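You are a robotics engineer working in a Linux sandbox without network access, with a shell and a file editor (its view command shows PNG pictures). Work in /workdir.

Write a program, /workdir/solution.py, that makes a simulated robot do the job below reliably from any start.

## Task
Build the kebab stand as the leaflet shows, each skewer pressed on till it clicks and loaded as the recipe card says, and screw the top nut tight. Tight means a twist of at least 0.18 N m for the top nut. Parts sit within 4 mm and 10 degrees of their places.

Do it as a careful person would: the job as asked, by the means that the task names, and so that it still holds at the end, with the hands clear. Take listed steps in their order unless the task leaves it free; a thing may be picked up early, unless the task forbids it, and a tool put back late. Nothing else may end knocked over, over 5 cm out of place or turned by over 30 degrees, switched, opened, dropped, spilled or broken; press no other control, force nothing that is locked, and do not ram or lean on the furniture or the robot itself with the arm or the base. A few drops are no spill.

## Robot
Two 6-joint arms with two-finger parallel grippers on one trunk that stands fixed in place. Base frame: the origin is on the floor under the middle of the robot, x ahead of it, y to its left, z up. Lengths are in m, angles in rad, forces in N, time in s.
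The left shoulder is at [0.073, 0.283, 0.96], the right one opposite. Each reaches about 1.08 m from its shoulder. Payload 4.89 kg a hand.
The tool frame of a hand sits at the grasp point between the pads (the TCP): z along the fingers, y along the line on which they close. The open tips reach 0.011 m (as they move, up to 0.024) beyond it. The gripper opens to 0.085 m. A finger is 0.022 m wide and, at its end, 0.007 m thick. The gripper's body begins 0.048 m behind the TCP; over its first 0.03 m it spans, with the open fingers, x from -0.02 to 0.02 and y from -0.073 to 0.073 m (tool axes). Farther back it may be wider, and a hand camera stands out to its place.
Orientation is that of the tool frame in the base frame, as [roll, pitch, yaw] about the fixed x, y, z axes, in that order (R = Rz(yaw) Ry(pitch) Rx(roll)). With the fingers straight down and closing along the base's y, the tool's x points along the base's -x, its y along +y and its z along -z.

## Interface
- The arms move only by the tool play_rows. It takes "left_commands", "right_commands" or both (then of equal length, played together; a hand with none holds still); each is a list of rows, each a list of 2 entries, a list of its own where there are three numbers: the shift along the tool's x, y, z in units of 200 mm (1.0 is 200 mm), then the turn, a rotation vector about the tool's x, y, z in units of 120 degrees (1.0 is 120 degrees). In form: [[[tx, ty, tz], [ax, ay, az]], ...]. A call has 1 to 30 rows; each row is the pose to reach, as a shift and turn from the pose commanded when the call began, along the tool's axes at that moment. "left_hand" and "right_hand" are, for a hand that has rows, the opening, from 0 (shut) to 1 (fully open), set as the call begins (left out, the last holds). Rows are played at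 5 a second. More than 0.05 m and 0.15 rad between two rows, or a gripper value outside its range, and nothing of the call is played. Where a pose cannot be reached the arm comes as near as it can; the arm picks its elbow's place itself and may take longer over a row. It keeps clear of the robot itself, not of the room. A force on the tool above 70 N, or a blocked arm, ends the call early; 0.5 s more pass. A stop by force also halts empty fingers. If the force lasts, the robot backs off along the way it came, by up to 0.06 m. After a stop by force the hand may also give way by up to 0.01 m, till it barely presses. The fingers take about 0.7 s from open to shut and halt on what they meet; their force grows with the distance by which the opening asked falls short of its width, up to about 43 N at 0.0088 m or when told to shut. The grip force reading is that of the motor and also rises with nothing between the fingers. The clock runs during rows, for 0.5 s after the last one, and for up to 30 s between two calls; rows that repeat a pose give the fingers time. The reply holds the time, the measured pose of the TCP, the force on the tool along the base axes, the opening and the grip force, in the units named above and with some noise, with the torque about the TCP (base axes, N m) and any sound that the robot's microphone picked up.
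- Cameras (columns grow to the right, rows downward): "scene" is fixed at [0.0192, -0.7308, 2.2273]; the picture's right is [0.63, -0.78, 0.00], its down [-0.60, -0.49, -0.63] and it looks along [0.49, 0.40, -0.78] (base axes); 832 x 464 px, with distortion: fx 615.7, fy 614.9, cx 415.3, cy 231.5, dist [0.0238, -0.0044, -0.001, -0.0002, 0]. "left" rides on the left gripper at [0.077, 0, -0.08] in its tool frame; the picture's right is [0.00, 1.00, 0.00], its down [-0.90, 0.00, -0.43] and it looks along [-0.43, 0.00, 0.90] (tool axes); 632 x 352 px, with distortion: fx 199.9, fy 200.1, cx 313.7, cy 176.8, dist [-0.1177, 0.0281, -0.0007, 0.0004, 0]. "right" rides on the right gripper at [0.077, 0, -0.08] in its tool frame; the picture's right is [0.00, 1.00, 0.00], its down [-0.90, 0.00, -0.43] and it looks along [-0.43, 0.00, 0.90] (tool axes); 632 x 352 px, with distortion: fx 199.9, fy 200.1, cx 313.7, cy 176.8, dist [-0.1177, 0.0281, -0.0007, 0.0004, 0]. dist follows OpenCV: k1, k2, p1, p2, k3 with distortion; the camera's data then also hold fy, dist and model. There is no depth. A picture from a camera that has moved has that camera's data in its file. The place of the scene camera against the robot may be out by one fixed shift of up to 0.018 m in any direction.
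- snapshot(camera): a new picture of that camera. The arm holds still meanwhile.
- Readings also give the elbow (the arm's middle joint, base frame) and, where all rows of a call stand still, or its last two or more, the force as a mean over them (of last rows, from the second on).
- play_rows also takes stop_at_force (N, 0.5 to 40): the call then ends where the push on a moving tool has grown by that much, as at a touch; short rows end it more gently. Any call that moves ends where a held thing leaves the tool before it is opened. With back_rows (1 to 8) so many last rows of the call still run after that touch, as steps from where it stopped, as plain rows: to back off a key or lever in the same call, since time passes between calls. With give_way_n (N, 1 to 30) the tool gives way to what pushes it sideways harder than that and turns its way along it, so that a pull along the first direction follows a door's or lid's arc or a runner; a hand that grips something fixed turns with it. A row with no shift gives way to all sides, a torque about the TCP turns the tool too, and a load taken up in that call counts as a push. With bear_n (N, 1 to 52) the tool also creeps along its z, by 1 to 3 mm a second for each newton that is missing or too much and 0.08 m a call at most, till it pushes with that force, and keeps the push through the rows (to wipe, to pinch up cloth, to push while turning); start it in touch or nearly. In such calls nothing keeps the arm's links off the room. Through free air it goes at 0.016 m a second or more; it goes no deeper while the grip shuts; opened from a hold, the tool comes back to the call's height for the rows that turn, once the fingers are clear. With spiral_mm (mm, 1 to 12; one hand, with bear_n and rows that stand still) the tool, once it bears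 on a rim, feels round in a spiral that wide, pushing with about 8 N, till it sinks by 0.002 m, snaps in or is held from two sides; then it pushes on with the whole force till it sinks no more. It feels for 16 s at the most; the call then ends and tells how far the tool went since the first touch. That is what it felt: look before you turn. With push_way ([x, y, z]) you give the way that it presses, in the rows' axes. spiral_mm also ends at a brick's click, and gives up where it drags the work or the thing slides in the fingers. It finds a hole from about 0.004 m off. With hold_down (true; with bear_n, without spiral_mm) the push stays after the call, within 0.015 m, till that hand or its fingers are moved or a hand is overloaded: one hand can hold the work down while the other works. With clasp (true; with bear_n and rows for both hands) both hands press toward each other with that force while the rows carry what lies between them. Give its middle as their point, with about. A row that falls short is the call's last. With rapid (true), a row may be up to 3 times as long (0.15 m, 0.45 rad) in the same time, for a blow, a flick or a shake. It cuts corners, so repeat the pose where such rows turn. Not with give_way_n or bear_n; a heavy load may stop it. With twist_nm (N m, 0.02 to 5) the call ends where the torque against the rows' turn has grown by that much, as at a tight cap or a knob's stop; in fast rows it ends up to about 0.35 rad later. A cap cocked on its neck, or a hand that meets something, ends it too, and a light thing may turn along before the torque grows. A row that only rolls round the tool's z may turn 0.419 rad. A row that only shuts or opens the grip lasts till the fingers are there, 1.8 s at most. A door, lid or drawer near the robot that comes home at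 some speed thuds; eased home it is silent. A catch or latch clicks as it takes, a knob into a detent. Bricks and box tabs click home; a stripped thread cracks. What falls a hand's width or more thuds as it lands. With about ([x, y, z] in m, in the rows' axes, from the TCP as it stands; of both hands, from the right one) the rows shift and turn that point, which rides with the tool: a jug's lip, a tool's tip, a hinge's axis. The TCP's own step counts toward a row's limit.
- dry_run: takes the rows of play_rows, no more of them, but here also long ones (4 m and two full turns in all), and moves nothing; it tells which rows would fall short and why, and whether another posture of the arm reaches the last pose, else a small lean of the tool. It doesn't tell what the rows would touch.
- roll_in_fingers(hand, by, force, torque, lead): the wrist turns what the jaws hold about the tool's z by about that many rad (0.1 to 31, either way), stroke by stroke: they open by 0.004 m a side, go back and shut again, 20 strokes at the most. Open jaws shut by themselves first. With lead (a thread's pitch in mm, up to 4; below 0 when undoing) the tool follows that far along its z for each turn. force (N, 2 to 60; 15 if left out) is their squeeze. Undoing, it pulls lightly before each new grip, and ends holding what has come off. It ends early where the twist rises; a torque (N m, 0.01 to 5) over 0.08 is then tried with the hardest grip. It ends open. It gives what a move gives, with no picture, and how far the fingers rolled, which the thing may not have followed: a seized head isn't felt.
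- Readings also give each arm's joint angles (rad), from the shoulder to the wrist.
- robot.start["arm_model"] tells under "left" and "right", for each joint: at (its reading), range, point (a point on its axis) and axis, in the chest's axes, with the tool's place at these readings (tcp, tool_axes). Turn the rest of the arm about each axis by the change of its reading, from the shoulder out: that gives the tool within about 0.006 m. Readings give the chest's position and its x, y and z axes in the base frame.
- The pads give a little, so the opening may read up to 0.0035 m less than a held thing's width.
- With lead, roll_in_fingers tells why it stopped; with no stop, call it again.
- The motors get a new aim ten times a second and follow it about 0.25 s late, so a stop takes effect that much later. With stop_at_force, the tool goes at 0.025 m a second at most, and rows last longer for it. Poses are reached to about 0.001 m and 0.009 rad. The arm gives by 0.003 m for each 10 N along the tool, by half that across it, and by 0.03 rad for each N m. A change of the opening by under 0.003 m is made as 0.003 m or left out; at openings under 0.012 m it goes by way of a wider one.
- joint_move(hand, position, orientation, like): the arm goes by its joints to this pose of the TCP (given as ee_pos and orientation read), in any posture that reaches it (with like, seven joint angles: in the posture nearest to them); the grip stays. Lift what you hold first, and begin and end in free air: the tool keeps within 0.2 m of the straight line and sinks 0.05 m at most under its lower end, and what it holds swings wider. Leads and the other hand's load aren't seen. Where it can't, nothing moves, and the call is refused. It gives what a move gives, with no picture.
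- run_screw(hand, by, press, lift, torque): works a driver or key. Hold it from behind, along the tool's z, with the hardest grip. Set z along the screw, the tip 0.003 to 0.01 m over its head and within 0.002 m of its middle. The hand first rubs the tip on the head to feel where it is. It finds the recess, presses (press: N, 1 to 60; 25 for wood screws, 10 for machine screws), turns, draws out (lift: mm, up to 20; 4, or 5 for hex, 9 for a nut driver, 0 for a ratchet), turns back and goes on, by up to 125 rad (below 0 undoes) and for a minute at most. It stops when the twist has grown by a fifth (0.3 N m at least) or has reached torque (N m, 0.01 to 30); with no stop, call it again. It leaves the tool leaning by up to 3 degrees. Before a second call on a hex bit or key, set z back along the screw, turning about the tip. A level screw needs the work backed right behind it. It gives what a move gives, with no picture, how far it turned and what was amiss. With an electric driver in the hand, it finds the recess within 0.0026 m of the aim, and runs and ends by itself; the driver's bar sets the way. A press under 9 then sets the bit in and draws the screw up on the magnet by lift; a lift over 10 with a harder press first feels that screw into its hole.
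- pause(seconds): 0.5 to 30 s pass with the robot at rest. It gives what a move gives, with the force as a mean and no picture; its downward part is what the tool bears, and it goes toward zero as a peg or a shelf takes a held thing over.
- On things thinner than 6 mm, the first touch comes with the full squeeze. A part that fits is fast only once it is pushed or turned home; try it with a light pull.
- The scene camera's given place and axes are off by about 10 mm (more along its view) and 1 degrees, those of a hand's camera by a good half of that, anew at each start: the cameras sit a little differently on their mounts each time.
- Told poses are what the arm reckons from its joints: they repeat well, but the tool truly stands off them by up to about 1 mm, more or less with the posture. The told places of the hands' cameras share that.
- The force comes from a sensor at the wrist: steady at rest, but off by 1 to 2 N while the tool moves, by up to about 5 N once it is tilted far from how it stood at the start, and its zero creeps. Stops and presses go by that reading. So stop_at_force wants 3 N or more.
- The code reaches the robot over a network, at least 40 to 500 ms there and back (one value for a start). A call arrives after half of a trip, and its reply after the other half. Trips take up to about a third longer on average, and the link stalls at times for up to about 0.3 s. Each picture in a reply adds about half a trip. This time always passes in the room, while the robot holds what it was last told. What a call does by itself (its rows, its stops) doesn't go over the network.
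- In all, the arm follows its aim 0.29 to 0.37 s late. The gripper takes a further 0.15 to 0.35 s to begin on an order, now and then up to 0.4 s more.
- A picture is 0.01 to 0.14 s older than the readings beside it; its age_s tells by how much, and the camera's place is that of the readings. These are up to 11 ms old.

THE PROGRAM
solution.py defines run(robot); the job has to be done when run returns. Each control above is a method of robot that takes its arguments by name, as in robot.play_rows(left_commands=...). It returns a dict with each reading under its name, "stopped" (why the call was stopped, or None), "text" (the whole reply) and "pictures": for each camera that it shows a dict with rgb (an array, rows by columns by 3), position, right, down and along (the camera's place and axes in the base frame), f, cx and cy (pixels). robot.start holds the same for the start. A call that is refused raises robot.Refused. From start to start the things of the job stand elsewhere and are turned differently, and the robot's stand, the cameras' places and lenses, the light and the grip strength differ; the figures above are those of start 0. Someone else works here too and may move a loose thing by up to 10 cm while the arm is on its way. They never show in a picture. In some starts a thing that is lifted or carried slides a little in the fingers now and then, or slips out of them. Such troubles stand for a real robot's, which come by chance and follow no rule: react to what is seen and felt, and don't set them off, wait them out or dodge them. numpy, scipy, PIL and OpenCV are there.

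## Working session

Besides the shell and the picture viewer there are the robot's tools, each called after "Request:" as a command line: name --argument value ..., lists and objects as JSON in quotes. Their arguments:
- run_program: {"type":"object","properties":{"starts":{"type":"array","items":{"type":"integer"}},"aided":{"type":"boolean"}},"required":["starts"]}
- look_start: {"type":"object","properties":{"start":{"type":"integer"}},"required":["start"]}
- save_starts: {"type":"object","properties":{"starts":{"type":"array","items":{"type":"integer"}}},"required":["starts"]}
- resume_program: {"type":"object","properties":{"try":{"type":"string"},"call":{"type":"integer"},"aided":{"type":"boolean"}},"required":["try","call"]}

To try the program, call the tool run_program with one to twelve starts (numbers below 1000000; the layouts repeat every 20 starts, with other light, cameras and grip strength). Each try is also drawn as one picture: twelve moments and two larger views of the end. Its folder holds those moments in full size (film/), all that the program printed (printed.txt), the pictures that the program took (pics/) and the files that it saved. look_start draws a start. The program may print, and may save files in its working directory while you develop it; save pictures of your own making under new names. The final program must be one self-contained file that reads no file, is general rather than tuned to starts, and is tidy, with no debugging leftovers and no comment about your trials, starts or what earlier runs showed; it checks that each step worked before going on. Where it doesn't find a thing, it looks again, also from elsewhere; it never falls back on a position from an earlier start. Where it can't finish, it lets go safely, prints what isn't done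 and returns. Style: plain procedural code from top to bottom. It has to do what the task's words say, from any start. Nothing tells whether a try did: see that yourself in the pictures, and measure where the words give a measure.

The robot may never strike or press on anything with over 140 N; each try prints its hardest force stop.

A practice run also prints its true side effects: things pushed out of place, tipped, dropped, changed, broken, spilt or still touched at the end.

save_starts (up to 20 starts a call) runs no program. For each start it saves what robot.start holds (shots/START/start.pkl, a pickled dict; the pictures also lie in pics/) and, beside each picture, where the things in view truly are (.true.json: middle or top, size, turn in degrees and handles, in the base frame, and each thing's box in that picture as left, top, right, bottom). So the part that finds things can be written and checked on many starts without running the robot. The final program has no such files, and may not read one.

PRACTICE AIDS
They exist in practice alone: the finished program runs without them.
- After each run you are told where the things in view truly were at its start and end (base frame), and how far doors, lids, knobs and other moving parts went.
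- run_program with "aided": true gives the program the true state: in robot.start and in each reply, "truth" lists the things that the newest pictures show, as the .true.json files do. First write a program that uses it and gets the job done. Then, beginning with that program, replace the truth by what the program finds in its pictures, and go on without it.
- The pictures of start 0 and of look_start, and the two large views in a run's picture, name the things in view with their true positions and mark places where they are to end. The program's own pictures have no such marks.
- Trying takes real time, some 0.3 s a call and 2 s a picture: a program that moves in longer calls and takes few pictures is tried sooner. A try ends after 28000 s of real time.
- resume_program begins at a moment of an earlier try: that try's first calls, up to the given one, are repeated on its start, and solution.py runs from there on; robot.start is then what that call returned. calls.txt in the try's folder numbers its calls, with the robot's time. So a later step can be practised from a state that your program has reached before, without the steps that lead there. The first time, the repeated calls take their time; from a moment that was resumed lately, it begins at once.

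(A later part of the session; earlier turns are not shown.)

```bash
cd /workdir; cat build.sh; wc -l src/*.py; cat src/a_head.py src/b_vision.py
```

```text
#!/bin/bash
# usage: build.sh [dev [extra.py]]
cd /workdir; cat src/[a-y]_*.py > solution.py
if [ "$1" = dev ]; then cat dev/tail.py >> solution.py; [ -n "$2" ] && cat dev/$2 >> solution.py; fi
python3 -c "import ast;ast.parse(open('/workdir/solution.py').read())" && wc -l solution.py
  113 src/a_head.py
  502 src/b_vision.py
  303 src/c_plan.py
  125 src/d_fallen.py
  120 src/d_move.py
   97 src/e_survey.py
  380 src/f_steps.py
 1640 total
"""Build the kebab stand: skewers, four layers of food, holder, butter cup and top nut.

Only the hand cameras are used. A hand's pose is [x, y, z, yaw, tilt]: the tool points straight down at
tilt 0, and leans about its closing axis otherwise. A thing's pose is the 4x4 frame of the middle of its
underside. Lengths are in m, angles in rad.
"""
import heapq
import itertools
from types import SimpleNamespace

import cv2
import numpy as np
from scipy import ndimage
from scipy.optimize import least_squares
from scipy.spatial.distance import cdist
from scipy.spatial.transform import Rotation

# ---------------------------------------------------------------- the workplace and the parts

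SIDE = {"right": -1, "left": 1}
TABLE, BOARD = 0.740, 0.748                 # heights of the table top and the cutting board
BOARD_HALF = (0.15, 0.13)                   # half the board's length and width
RACK_FLOOR, PAN_FLOOR = 0.745, 0.744        # where a skewer's foot stands in the rack, and the stand's pan
TABLE_COLOUR = np.array([0.298, 0.386, 0.5])
WORK_AREA = (0.50, 1.24, -0.80, 0.70)       # x from, x to, y from, y to
SIGN_LEAN, SIGN_HEIGHT = 0.5, 0.27          # leaflet and recipe card: set-back per height, and height

FOODS = ("corn", "onion", "courgette", "tomato")
SIZE = {  # radius, height
    "corn": (0.024, 0.026), "onion": (0.0225, 0.017), "courgette": (0.0205, 0.019), "tomato": (0.020, 0.022),
    "skewer": (0.011, 0.132), "holder": (0.012, 0.018), "cup": (0.027, 0.022), "nut": (0.017, 0.028),
    "stand": (0.091, 0.172), "rack": (0.075, 0.015), "board": (0.195, 0.008),
}
USUAL_LEAN = 0.3                            # of a piece that lies across the board's edge
HOLE_SHADE = 0.0006                         # how far under a piece's top its hole looks darkest
PEG_RADIUS = 0.052
PEG_ANGLES = np.radians([210, 90, -30])     # LEFT, BACK and RIGHT on the card, counted from the handle
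PEG_TOP, PEG_SEAT, FOOT_HEIGHT = 0.760, 0.750, 0.018
COLLAR_TOP, POST_TOP = 0.860, 0.912
POST_PARTS = ("holder", "cup", "nut")
THREAD_PITCH = 0.001
ATTEMPTS = 8                                # for each step of the job

UP = np.array([0.0, 0.0, 1.0])
NO_BALLS = np.zeros((0, 4))                 # bodies are modelled as balls: x, y, z, radius
job = SimpleNamespace()


class Trouble(Exception):
    """A step did not work out; it may be tried again."""


# ---------------------------------------------------------------- geometry

def wrap(angle, period=2 * np.pi):
    return (angle + period / 2) % period - period / 2


def heading(angle):
    angle = np.asarray(angle, float)
    return np.stack([np.cos(angle), np.sin(angle), np.zeros_like(angle)], -1)


def frame(position, yaw=0.0):
    result = np.eye(4)
    result[:3, :3] = Rotation.from_rotvec(UP * yaw).as_matrix()
    result[:3, 3] = position
    return result


def yaw_of(pose):
    return np.arctan2(pose[1, 0], pose[0, 0])


def lean_of(pose):
    return np.arccos(np.clip(pose[2, 2], -1, 1))


def apply(pose, points):
    return np.asarray(points) @ pose[:3, :3].T + pose[:3, 3]


def tool_frames(poses):
    """4x4 frames of the tool for one or many hand poses."""
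    poses = np.asarray(poses, float)
    ahead, tilt = heading(poses[..., 3]), poses[..., 4, None]
    result = np.zeros(poses.shape[:-1] + (4, 4))
    result[..., :3, 0] = -np.cos(tilt) * ahead - np.sin(tilt) * UP
    result[..., :3, 1] = heading(poses[..., 3] + np.pi / 2)
    result[..., :3, 2] = np.sin(tilt) * ahead - np.cos(tilt) * UP
    result[..., :3, 3] = poses[..., :3]
    result[..., 3, 3] = 1
    return result


def finger_reach(width):
    return 0.024 - 0.013 * ((width - 0.012) / 0.073) ** 2


def gripper_boxes(width):
    """Low and high corners of boxes round the half of the hand on the tool's +y side."""
    tip, pad = finger_reach(width), width / 2
    boxes = np.array([
        [-0.011, pad, tip - 0.012, 0.011, pad + 0.009, tip],
        [-0.011, pad, -0.020, 0.011, pad + 0.014, tip - 0.012],
        [-0.020, max(pad - 0.012, 0.006), -0.048, 0.020, pad + 0.032, -0.017],
        [-0.020, -0.01, -0.100, 0.020, 0.073, -0.048],
        [-0.038, -0.01, -0.140, 0.038, 0.040, -0.080],
        [-0.056, -0.01, -0.122, -0.030, 0.018, -0.078],
        [0.057, -0.01, -0.120, 0.099, 0.018, -0.078],
        [0.030, -0.01, -0.130, 0.072, 0.018, -0.098]])
    return boxes[:, :3], boxes[:, 3:]


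# ---------------------------------------------------------------- pictures

def make_view(hand, picture, tool, width):
    """A picture with its camera, balanced on the table's colour, and a mask of what the fingers leave free."""
    axes = Rotation.from_matrix(np.column_stack([picture["right"], picture["down"], picture["along"]]))
    view = SimpleNamespace(
        hand=hand, tool=tool, axes=axes.as_matrix(), position=np.array(picture["position"]),
        focal=np.array([picture["f"], picture["fy"]]), centre=np.array([picture["cx"], picture["cy"]]),
        dist=picture["dist"], rgb=picture["rgb"].astype(np.float32))
    mask = np.ones(view.rgb.shape[:2], np.uint8)
    mask[-40:] = 0
    pad = width / 2
    sections = [(0.013, pad - 0.001, pad + 0.010, finger_reach(width) + 0.002),     # half width, y from, y to, z
                (0.014, pad - 0.001, pad + 0.018, -0.015), (0.021, 0.0, pad + 0.036, -0.05)]
    for side, pair in itertools.product((1, -1), zip(sections, sections[1:])):
        corners = [(x, side * y, z) for half, inner, outer, z in pair for x in (-half, half) for y in (inner, outer)]
        pixels = project(view, apply(tool, corners))
        cv2.fillConvexPoly(mask, cv2.convexHull(pixels.astype(np.int32)), 0)
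    view.mask = cv2.erode(mask, np.ones((7, 7)), borderValue=0)

    pixels = project(view, ground_grid(0.01, TABLE))
    colours = sample(view.rgb, pixels)[sample(view.mask, pixels) > 0] + 1
    redness = np.log(colours[:, 0] / colours[:, 2])
    bluish = (redness > -0.8) & (redness < -0.05)
    if bluish.sum() < 10:
        raise Trouble(f"the {hand} camera does not see the table")
    table = np.median(colours[bluish & (redness < np.percentile(redness[bluish], 15) + 0.15)], 0)
    job.casts[hand].append(table / table[2])
    balanced = view.rgb * (TABLE_COLOUR / np.median(job.casts[hand], 0) / table[2]).astype(np.float32)
    view.rgb = np.where(view.rgb > 250, balanced.max(-1, keepdims=True), balanced)      # overexposure takes no tint
    return view


def camera(view, mount=None):
    """Place and axes of a view's camera, corrected for how it sits on its mount."""
    mount = job.mount[view.hand] if mount is None else mount
    return view.position + view.axes @ mount[:3], view.axes @ Rotation.from_rotvec(mount[3:]).as_matrix()


def project(view, points, mount=None):
    position, axes = camera(view, mount)
    local = (np.asarray(points) - position) @ axes
    flat = local[..., :2] / np.maximum(local[..., 2:], 1e-6)
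    flat /= np.maximum(np.linalg.norm(flat, axis=-1, keepdims=True) / 2.4, 1)
    x, y = flat[..., 0], flat[..., 1]
    k1, k2, p1, p2, k3 = view.dist
    r2 = x * x + y * y
    radial = 1 + r2 * (k1 + r2 * (k2 + r2 * k3))
    bent = np.stack([x * radial + 2 * p1 * x * y + p2 * (r2 + 2 * x * x),
                     y * radial + p1 * (r2 + 2 * y * y) + 2 * p2 * x * y], -1)
    return bent * view.focal + view.centre


def sample(image, pixels):
    grid = pixels.reshape(len(pixels), -1, 2).astype(np.float32)
    values = cv2.remap(image, grid, None, cv2.INTER_LINEAR)
    return values.reshape(pixels.shape[:-1] + image.shape[2:])


def ground_grid(step, height, area=WORK_AREA):
    xs, ys = np.arange(area[0], area[1], step), np.arange(area[2], area[3], step)
    return np.stack(np.broadcast_arrays(xs[:, None], ys[None, :], height), -1)


def in_hues(hsv, first, last, least_saturation):
    return ((hsv[..., 0] - first) % 360 < last - first) & (hsv[..., 1] > least_saturation)


def colour_classes(rgb):
    hsv = cv2.cvtColor(rgb, cv2.COLOR_RGB2HSV)
    saturation, value = hsv[..., 1], hsv[..., 2]
    return {
        "table": in_hues(hsv, 200, 230, 0.27) & (value > 0.22) | in_hues(hsv, 185, 230, 0.14) & (value > 0.7),
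        "corn": in_hues(hsv, 38, 61, 0.25) & (value > 0.3),
        "onion": in_hues(hsv, 265, 340, 0.08) & (value > 0.15),
        "courgette": in_hues(hsv, 59, 160, 0.16),
        "tomato": in_hues(hsv, -15, 14, 0.33) & (value > 0.36),
        "cup": in_hues(hsv, 0, 30, 0.5) & (value < 0.5),
        "rack": in_hues(hsv, 20, 38, 0.24) & (saturation < 0.56),
        "handle": in_hues(hsv, 170, 198, 0.52),
        "grey": (saturation < 0.27) & (value > 0.3),
        "dark": (value < 0.3) & (rgb[..., 2] > 0.9 * rgb[..., 0]),
    }


# ---------------------------------------------------------------- finding things roughly

CELL = 0.002


def colour_maps(views, height, area=WORK_AREA):
    """For each colour class, a map of the level at this height: the share of the views that show it there."""
    grid = ground_grid(CELL, height, area)
    maps, total = {}, np.zeros(grid.shape[:2])
    for view in views:
        pixels = project(view, grid)
        offset = camera(view)[0] - grid
        distance = np.linalg.norm(offset, axis=-1)
        weight = sample(view.mask, pixels) * (offset[..., 2] / distance) ** 3
        total += weight
        for name, shown in colour_classes(sample(view.rgb, pixels)).items():
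            maps[name] = maps.get(name, 0) + weight * shown
    maps = {name: (summed / np.maximum(total, 0.02)).astype(np.float32) for name, summed in maps.items()}
    return dict(maps, grid=grid, seen=total > 0.02)


def mean_under(image, stencil, reach):
    """The mean of a map under a stencil, given as a test on x and y, for each place of the stencil."""
    steps = np.arange(-round(reach / CELL), round(reach / CELL) + 1) * CELL
    kernel = stencil(steps[:, None], steps[None, :]).astype(np.float32)
    return cv2.filter2D(image, -1, kernel / kernel.sum(), borderType=cv2.BORDER_CONSTANT)


def ring_mean(image, inner, outer):
    return mean_under(image, lambda x, y: (np.hypot(x, y) >= inner) & (np.hypot(x, y) <= outer), outer)


def bar_mean(image, yaws, start, end, half_width):
    def bars(x, y):
        along = np.array([x * np.cos(yaw) + y * np.sin(yaw) for yaw in yaws])
        across = np.array([y * np.cos(yaw) - x * np.sin(yaw) for yaw in yaws])
        return ((along >= start) & (along <= end) & (abs(across) <= half_width)).any(0)

    return mean_under(image, bars, end + half_width)


def likeness(kind, maps):
    """How much each place of the maps looks like a thing of this kind, and the thing's yaw there."""
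    if kind == "stand":
        yaws = np.radians(np.arange(0, 360, 6))
        pan = ring_mean(1 - maps["table"], 0.06, 0.09) * (0.5 + ring_mean(maps["table"], 0.095, 0.11)) / 1.5
        scores = [pan * bar_mean(maps["handle"], [yaw], 0.112, 0.148, 0.01) for yaw in yaws]
    elif kind == "board":
        yaws = np.radians(np.arange(0, 180, 3))
        covered = sum(maps[name] for name in FOODS + ("grey",)).clip(0, 1) * maps["seen"]
        scores = [2.3 * bar_mean(covered, [yaw], -0.15, 0.15, 0.13)
                  - 1.3 * bar_mean(1 - maps["table"], [yaw], -0.175, 0.175, 0.155) for yaw in yaws]
    elif kind == "rack":
        yaws = np.radians(np.arange(0, 180, 4))
        scores = [bar_mean(maps["rack"], [yaw], -0.075, 0.075, 0.025) for yaw in yaws]
    elif kind == "holder":
        yaws = np.radians(np.arange(0, 120, 5))
        scores = [bar_mean(maps["grey"], yaw + PEG_ANGLES - PEG_ANGLES[0], 0, 0.058, 0.004)
                  - 1.5 * bar_mean(1 - maps["table"], yaw + PEG_ANGLES - PEG_ANGLES[0] + np.pi, 0.025, 0.06, 0.012)
                  for yaw in yaws]
    else:
        yaws, radius = [0.0], SIZE[kind][0]
        colour = maps[{"nut": "dark", "skewer": "grey"}.get(kind, kind)]
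        scores = [ring_mean(colour, {"corn": 0.016}.get(kind, 0.005), radius)
                  - 1.5 * ring_mean(colour, radius + 0.012, radius + 0.02)]
    return np.max(scores, 0), np.asarray(yaws)[np.argmax(scores, 0)]


def candidates(kind, maps, count, allowed=True):
    """The likeliest places of things of a kind, best first, as (score, x and y, yaw)."""
    score, yaw = likeness(kind, maps)
    score = np.nan_to_num(score) * allowed
    found = []
    for _ in range(count):
        cell = np.unravel_index(score.argmax(), score.shape)
        place = maps["grid"][cell][:2]
        found.append((score[cell], place, yaw[cell]))
        score[np.linalg.norm(maps["grid"][..., :2] - place, axis=-1) < 0.035] = 0
    return found


def food_candidates(maps, most, allowed):
    """Kinds and places of the pieces of food, so many of a kind at most; of two kinds in one place the likelier."""
    scored = [(score, kind, place) for kind in FOODS for score, place, _ in candidates(kind, maps, 6, allowed)]
    found = []
    for score, kind, place in sorted(scored, key=lambda candidate: -candidate[0]):
        apart = all(np.linalg.norm(place - other) > 0.025 for _, other in found)
        if score > 0.33 and apart and sum(other == kind for other, _ in found) < most:
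            found.append((kind, place))
    return found


def board_distance(points):
    """How far points lie outside the cutting board; below zero on it."""
    local = (points[..., :2] - job.board[:2, 3]) @ job.board[:2, :2]
    return (abs(local) - BOARD_HALF).max(-1)


def floor_under(points):
    """The height of the table, the board or the pan under these points."""
    in_pan = np.linalg.norm(points[..., :2] - job.stand.pose[:2, 3], axis=-1) < SIZE["stand"][0]
    return np.where(in_pan, PAN_FLOOR, np.where(board_distance(points) < 0.003, BOARD, TABLE))


def find_table(maps, things=()):
    """Note the table's front and side edges, and the line where the signs stand on it."""
    grid = maps["grid"]
    blue = ndimage.binary_opening(maps["table"] > 0.5, np.ones((5, 3))) | (board_distance(grid) < 0.005)
    labels = ndimage.label(blue)[0]
    blue = labels == 1 + np.bincount(labels.ravel())[1:].argmax()
    columns = np.flatnonzero(blue.sum(0) > 0.12 / CELL)
    job.table = (np.median(grid[blue.argmax(0)[columns], 0, 0]), grid[0, columns[0], 1], grid[0, columns[-1], 1])
    free = (maps["table"] > 0.35) | (board_distance(grid) < 0.01) | (table_margin(grid) < 0.01)
    for thing in things:
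        free |= np.linalg.norm(grid[..., :2] - thing.pose[:2, 3], axis=-1) < SIZE[thing.kind][0] + 0.004
    labels = ndimage.label(ndimage.binary_opening(~free, np.ones((15, 15))))[0]
    signs = np.isin(labels, labels[-1]) & (labels > 0)
    signs[-1] = True
    job.signs = grid[signs.argmax(0), np.arange(grid.shape[1])]
< truncated lines 333-354 >
... 24
    grid = ground_grid(step, guess[2], np.repeat(guess[:2], 2) + (reach + edge * step) * np.array([-1, 1, -1, 1]))
    pixels = project(view, grid)
    offset = camera(view)[0] - guess
    if offset[2] < 0.62 * np.linalg.norm(offset):
        return None
    light = sample(view.rgb, pixels).max(-1) + 0.01
    middle = ndimage.gaussian_filter(light, 5)
    darkness = 1 - middle / ndimage.gaussian_filter(light, 9)
    around = np.min([np.roll(middle, shift, (0, 1)) for shift in np.round(18 * heading(np.arange(8) * np.pi / 4))
                     [:, :2].astype(int)], 0)
    likely = (darkness == ndimage.maximum_filter(darkness, 5)) * (around - middle)
    likely *= ndimage.minimum_filter(sample(view.mask, pixels), 2 * edge - 8)
    likely = np.pad(likely[edge:-edge, edge:-edge], edge)
    row, column = np.unravel_index(likely.argmax(), likely.shape)
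    if likely.max() < 0.04:
        return None
    shift = [peak_offset(*darkness[row - 1:row + 2, column]), peak_offset(*darkness[row, column - 1:column + 2]), 0]
    return grid[row, column] + step * np.array(shift)


def peak_offset(before, peak, after):
    return np.clip(0.5 * (after - before) / np.maximum(2 * peak - before - after, 1e-9), -0.5, 0.5)


def hole_errors(views, tops, reach):
    """A function that tells by how many pixels the holes near these points miss given places, for a mount."""
    sights = []
    for view in views:
        holes = {index: find_hole(view, top, reach) for index, top in enumerate(tops)}
        seen = [index for index, hole in holes.items() if hole is not None]
        if seen:
            sights.append((view, seen, project(view, [holes[index] for index in seen])))

    def errors(points, mount=None):
        misses = [(project(view, points[seen], mount) - pixels).ravel() for view, seen, pixels in sights]
        return np.concatenate([np.zeros(0)] + misses)

    return errors


def calibrate(hand, views):
    """Find how the camera sits on its mount, from the holes in the food as seen from many sides."""
    maps = colour_maps(views, 0.76)
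    foods = [(*place, SIZE[kind][1] - HOLE_SHADE) for kind, place in food_candidates(maps, 3, maps["grid"][..., 0] < 1.05)]
    heights = np.reshape(foods, (-1, 3))[:, 2]
    tops = np.reshape(foods, (-1, 3)) + (TABLE + BOARD) / 2 * UP
    unknowns = np.concatenate([job.mount[hand], tops.ravel()])
    for reach, level_weight in ((0.022, 0), (0.01, 0), (0.004, 600)):
        misses = hole_errors(views, unknowns[6:].reshape(-1, 3), reach)
        if len(misses(tops)) < 40:
            raise Trouble(f"the {hand} camera sees too little of the food to be calibrated")

        def errors(values):
            points = values[6:].reshape(-1, 3)
            bases = points[:, 2] - heights
            return np.concatenate([misses(points, values[:6]), 5 * values[:6], 5 * (points - tops).ravel(),
                                   level_weight * (bases - nearest_level(bases))])

        unknowns = least_squares(errors, unknowns, loss="cauchy", f_scale=60 * reach, x_scale=0.001, max_nfev=40).x
        job.mount[hand] = unknowns[:6]
    if np.median(abs(misses(unknowns[6:].reshape(-1, 3)))) > 0.3:
        raise Trouble(f"the pictures of the {hand} camera do not agree with each other")


def food_pose(kind, place, views):
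    """The pose of a piece of food near this place, from its hole. It lies flat, or leans on the board's edge."""
    radius, height = SIZE[kind]
    guess = np.array([*place, (BOARD if board_distance(place) < 0 else TABLE) + height - HOLE_SHADE])
    top = guess
    for reach in (0.012, 0.004):
        misses = hole_errors(views, [top], reach)
        top = least_squares(lambda point: np.append(misses(point[None]), 30 * (point - guess)), top,
                            loss="cauchy", f_scale=60 * reach, x_scale=0.001).x
    base = top[2] + HOLE_SHADE - height
    if base < TABLE + 0.002 or board_distance(top) > radius + 0.015:
        return frame([*top[:2], TABLE])
    if board_distance(top) < (0.006 if base > BOARD - 0.0007 else -0.004):
        return frame([*top[:2], BOARD])
    outward = [board_distance(top + 0.002 * step) - board_distance(top - 0.002 * step) for step in np.eye(3)[:2]]
    pose = frame(top, np.arctan2(outward[1], outward[0]))
    pose[:3, :3] = pose[:3, :3] @ Rotation.from_rotvec([0, USUAL_LEAN, 0]).as_matrix()
    return pose @ frame([0, 0, HOLE_SHADE - height])


def nearest_level(height):
    return np.where(height > (TABLE + BOARD) / 2, BOARD, TABLE)


# ---------------------------------------------------------------- measuring things by their edges

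DARKER = (-0.4, -0.4, -0.2)
GREY_ON_BLUE = (1.4, 0.0, -0.83)
INSIDE = {  # weights of red, green and blue that make a thing stand out from what lies round it
    "corn": (0.5, 0.5, -1.0), "onion": (1.2, -1.4, 0.2), "courgette": (-0.2, 1.3, -1.1),
    "tomato": (1.0, -0.5, -0.5), "cup": (1.0, -0.3, -0.7), "handle": (-1.3, 1.0, 0.0),
    "nut": (0.2, -0.2, -0.8), "foot": (-0.62, 0.0, 1.0),
}
WALL = {  # radius of a round thing's outline, and the heights of its lower and upper edge
    "corn": (0.023, 0.0025, 0.0254), "onion": (0.0215, 0.0034, 0.0167), "courgette": (0.020, 0.001, 0.0187),
    "tomato": (0.0185, 0.003, 0.0198), "cup": (0.027, 0.0055, 0.0207),
}


def circle(radius, height, weights, count, depth=0.0, centre=(0, 0, 0)):
    """Edge points: place, outward normal, depth of the wall below, and two sets of colour weights."""
    normals = heading(np.arange(count) * 2 * np.pi / count)
    return edge_rows(np.add(centre, radius * normals + height * UP), normals, depth, weights)


def straight(start, end, weights, count, depth=0.0):
    """Edge points along a line that has the thing on its left."""
    normal = np.cross(np.subtract(end, start), UP)
    return edge_rows(np.linspace(start, end, count), normal / np.linalg.norm(normal), depth, weights)


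def edge_rows(points, normals, depth, weights):
    rows = np.zeros((len(points), 13))
    rows[:, :3], rows[:, 3:6], rows[:, 6], rows[:, 7:] = points, normals, depth, np.resize(weights, 6)
    return rows


def turned_copies(rows, count):
    copies = []
    for step in range(count):
        turn = frame(0, step * 2 * np.pi / count)
        copies.append(np.column_stack([apply(turn, rows[:, :3]), apply(turn, rows[:, 3:6]), rows[:, 6:]]))
    return np.concatenate(copies)


def outline(kind):
    """The edges by which a thing of this kind is measured."""
    radius, height = SIZE[kind]
    if kind in WALL:
        rim, low, high = WALL[kind]
        parts = [circle(rim, high, INSIDE[kind], 32, depth=high - low), circle(0.0033, height - HOLE_SHADE, DARKER, 36)]
    elif kind == "skewer":
        parts = [circle(radius, FOOT_HEIGHT, (GREY_ON_BLUE, INSIDE["foot"]), 40)]
    elif kind == "nut":
        flat = straight((0.0153, -0.006, height), (0.0153, 0.006, height), INSIDE["nut"], 7, depth=0.012)
        parts = [turned_copies(flat, 6)]
    elif kind == "holder":
        arm = [circle(0.0091, 0.004, GREY_ON_BLUE, 16, centre=(PEG_RADIUS, 0, 0))[np.r_[0:6, 11:16]],
               straight((0.018, -0.005, 0.004), (0.041, -0.005, 0.004), GREY_ON_BLUE, 8),
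               straight((0.041, 0.005, 0.004), (0.018, 0.005, 0.004), GREY_ON_BLUE, 8)]
        parts = [turned_copies(np.concatenate(arm), 3), circle(radius, height, GREY_ON_BLUE, 24),
                 circle(0.003, height, DARKER, 16)]
    elif kind == "board":
        corners = [(x * BOARD_HALF[0], y * BOARD_HALF[1], height) for x, y in ((1, 1), (-1, 1), (-1, -1), (1, -1))]
        parts = [straight(corners[side - 1], corners[side], GREY_ON_BLUE, 30, depth=height) for side in range(4)]
    else:
        near, far, half, top = 0.109, 0.144, 0.0125, 0.0226
        parts = [circle(radius, 0.0191, GREY_ON_BLUE, 120)[4:-3],
                 straight((near, -half, top), (far, -half, top), INSIDE["handle"], 16, depth=0.0096),
                 straight((far, half, top), (near, half, top), INSIDE["handle"], 16, depth=0.0096)]
    return np.concatenate(parts)


def visible_edges(rows, pose, view, blockers):
    """Those edge points that the view shows: their rows, places, and normals in the picture."""
    points, normals = apply(pose, rows[:, :3]), rows[:, 3:6] @ pose[:3, :3].T
    eye = camera(view)[0]
    facing = np.sum((eye - points) * normals, 1) > 0
    points -= (facing * rows[:, 6])[:, None] * pose[:3, 2]
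    pixels = project(view, points)
    tangents = project(view, points + 1e-4 * np.cross(pose[:3, 2], normals)) - pixels
    across = tangents[:, ::-1] * [1, -1] / np.maximum(np.linalg.norm(tangents, axis=1, keepdims=True), 1e-12)
    across *= np.sign(np.sum((project(view, points + 1e-4 * normals) - pixels) * across, 1))[:, None]
    distance = np.linalg.norm(points - eye, axis=1)
    along = (points - eye) / distance[:, None] @ (blockers[:, :3] - eye).T
    miss = np.sum((blockers[:, :3] - eye) ** 2, 1) - along ** 2
    hidden = ((miss < (blockers[:, 3] + 0.002) ** 2) & (along > 0) & (along < distance[:, None] - 0.01)).any(1)
    shown = (sample(view.mask, pixels) > 0) & ~hidden
    return rows[shown], points[shown], across[shown]


def edge_strength(rows, view, pixels, across):
    """How sharply the colour turns into the thing's at these pixels, given as [edge point, trial, 2]."""
    step = 0.75 * across[:, None]
    change = sample(view.rgb, pixels - step) - sample(view.rgb, pixels + step)
    return np.einsum("ntc,nkc->ntk", change, rows[:, 7:].reshape(-1, 2, 3)).max(-1)


def search_pose(rows, pose, views, blockers, shifts, yaws=(0.0,)):
    """The best of the poses that differ from the given one by one of the shifts and one of the yaws."""
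    best = (-np.inf, pose)
    for yaw in yaws:
        trial, score = pose @ frame(0, yaw), np.zeros(len(shifts))
        for view in views:
            shown, points, across = visible_edges(rows, trial, view, blockers)
            if len(shown):
                strength = edge_strength(shown, view, project(view, points[:, None] + shifts), across)
                score += np.tanh(strength / 0.06).sum(0)
        if score.max() > best[0]:
            best = (score.max(), frame(shifts[score.argmax()]) @ trial)
    return best[1]


def fit_pose(rows, pose, views, blockers, freedoms):
    """Slide and turn a thing till its edges lie on those in the views.

    Each freedom is a shift and a turn about the thing's origin, in the base's axes. Returns the pose, the
    share of the visible edge that was found, and how many edge points that is.
    """
    freedoms, offsets, pose = np.array(freedoms, float), np.linspace(-3, 3, 13), pose.copy()
    for tolerance in (2.0, 1.5, 1.0, 0.7, 0.6, 0.6):
        misses, slopes, weights = [np.zeros(0)], [np.zeros((0, len(freedoms)))], [np.zeros(0)]
        for view in views:
            shown, points, across = visible_edges(rows, pose, view, blockers)
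            if not len(shown):
                continue
            pixels = project(view, points)
            strength = edge_strength(shown, view, pixels[:, None] + offsets[:, None] * across[:, None], across)
            peak = 1 + (strength * np.exp(-(offsets / (2.5 * tolerance)) ** 2 / 2))[:, 1:-1].argmax(1)
            around = [strength[np.arange(len(peak)), peak + step] for step in (-1, 0, 1)]
            misses.append(offsets[peak] + 0.5 * peak_offset(*around))
            weights.append(np.clip(around[1] / 0.03 - 0.3, 0, 1))
            motion = freedoms[:, :3] + np.cross(freedoms[:, 3:], (points - pose[:3, 3])[:, None])
            moved = project(view, points[:, None] + 1e-5 * motion) - pixels[:, None]
            slopes.append(np.einsum("nfc,nc->nf", moved, across) / 1e-5)
        misses, slopes, weights = map(np.concatenate, (misses, slopes, weights))
        robust = weights / (1 + (misses / tolerance) ** 2) ** 2
        damping = np.diag(np.where(freedoms[:, :3].any(1), 1e5, 10))
        step = np.linalg.solve(slopes.T * robust @ slopes + damping, slopes.T @ (robust * misses)) @ freedoms
        pose[:3, :3] = Rotation.from_rotvec(step[3:]).as_matrix() @ pose[:3, :3]
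        pose[:3, 3] += step[:3]
    found = np.sum(weights * (abs(misses) < 1.2))
    return pose, found / max(len(misses), 1), found


def measure(kind, pose, views, reach, yaws=(0.0,), blockers=NO_BALLS):
    """The pose of a thing that stands near this one and at its height, and the share of its edge that was found."""
    rows = outline(kind)
    shifts = ground_grid(max(reach / 12, 0.0007), 0.0, reach * np.array([-1, 1.01, -1, 1.01])).reshape(-1, 3)
    pose = search_pose(rows, pose, views, blockers, shifts, yaws)
    freedoms = np.eye(6)[[0, 1, 5] if len(yaws) > 1 else [0, 1]]
    pose, share, found = fit_pose(rows, pose, views, blockers, freedoms)
    return pose, min(share, 3 * found / len(rows))


def shows(view, kind, pose, blockers):
    """Whether the view shows a thing of this kind at this pose."""
    if kind not in FOODS:
        return measure(kind, pose, [view], 0.002, blockers=blockers)[1] > 0.5
    radius, height = SIZE[kind]
    top = visible_edges(circle(0.75 * radius, height, DARKER, 36), pose, view, blockers)[1]
    return len(top) > 8 and colour_classes(sample(view.rgb, project(view, top)[None]))[kind].mean() > 0.35


# ---------------------------------------------------------------- the recipe card

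CARD_COLOURS = {"corn": (35, 85, 0.25), "onion": (265, 335, 0.15), "courgette": (90, 170, 0.16), "tomato": (-20, 20, 0.3)}


def read_recipe(view):
    """The foods for the LEFT, BACK and RIGHT skewer, from the bottom up, by the colours of the card's fields."""
    columns, rows = np.array([0.109, 0.0, -0.109]), np.array([0.038, 0.074, 0.110, 0.147])
    inside = [(y, z) for y in (-0.041, -0.02, 0.02, 0.041) for z in (-0.011, 0.011)]
    between = [(-0.054, 0.0), (0.054, 0.0)]
    spots = np.array([[[(column + y, row + z) for y, z in inside + between] for row in rows] for column in columns])
    hsv = cv2.cvtColor(view.rgb, cv2.COLOR_RGB2HSV)
    colours = np.stack([in_hues(hsv, *CARD_COLOURS[kind]) & (view.mask > 0) for kind in FOODS], -1).astype(np.float32)
    feet = (job.signs[::2, None] * [1, 1, 0] + [(shift, 0, TABLE) for shift in np.arange(-0.02, 0.021, 0.005)])
    feet = feet[abs(feet[..., 1] - view.position[1]) < 0.3]
    best = (-np.inf, None)
    for yaw in np.radians(np.arange(-30, 31, 3)):
        on_card = spots @ [heading(yaw + np.pi / 2), 0.5 * heading(yaw) + 0.866 * UP]
        shown = sample(colours, project(view, feet[:, None, None, None] + on_card))
        shares = shown[..., :len(inside), :].mean(-2)
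        score = (shares.max(-1) - 0.5 * shown[..., len(inside):, :].mean(-2).sum(-1)).mean((1, 2))
        if score.max() > best[0]:
            best = (score.max(), shares[score.argmax()])
    ranked = np.sort(best[1], -1)
    if (ranked[..., -1] - ranked[..., -2]).min() < 0.3:
        raise Trouble("the recipe card cannot be read")
    return [[FOODS[index] for index in column] for column in best[1].argmax(-1)]
```

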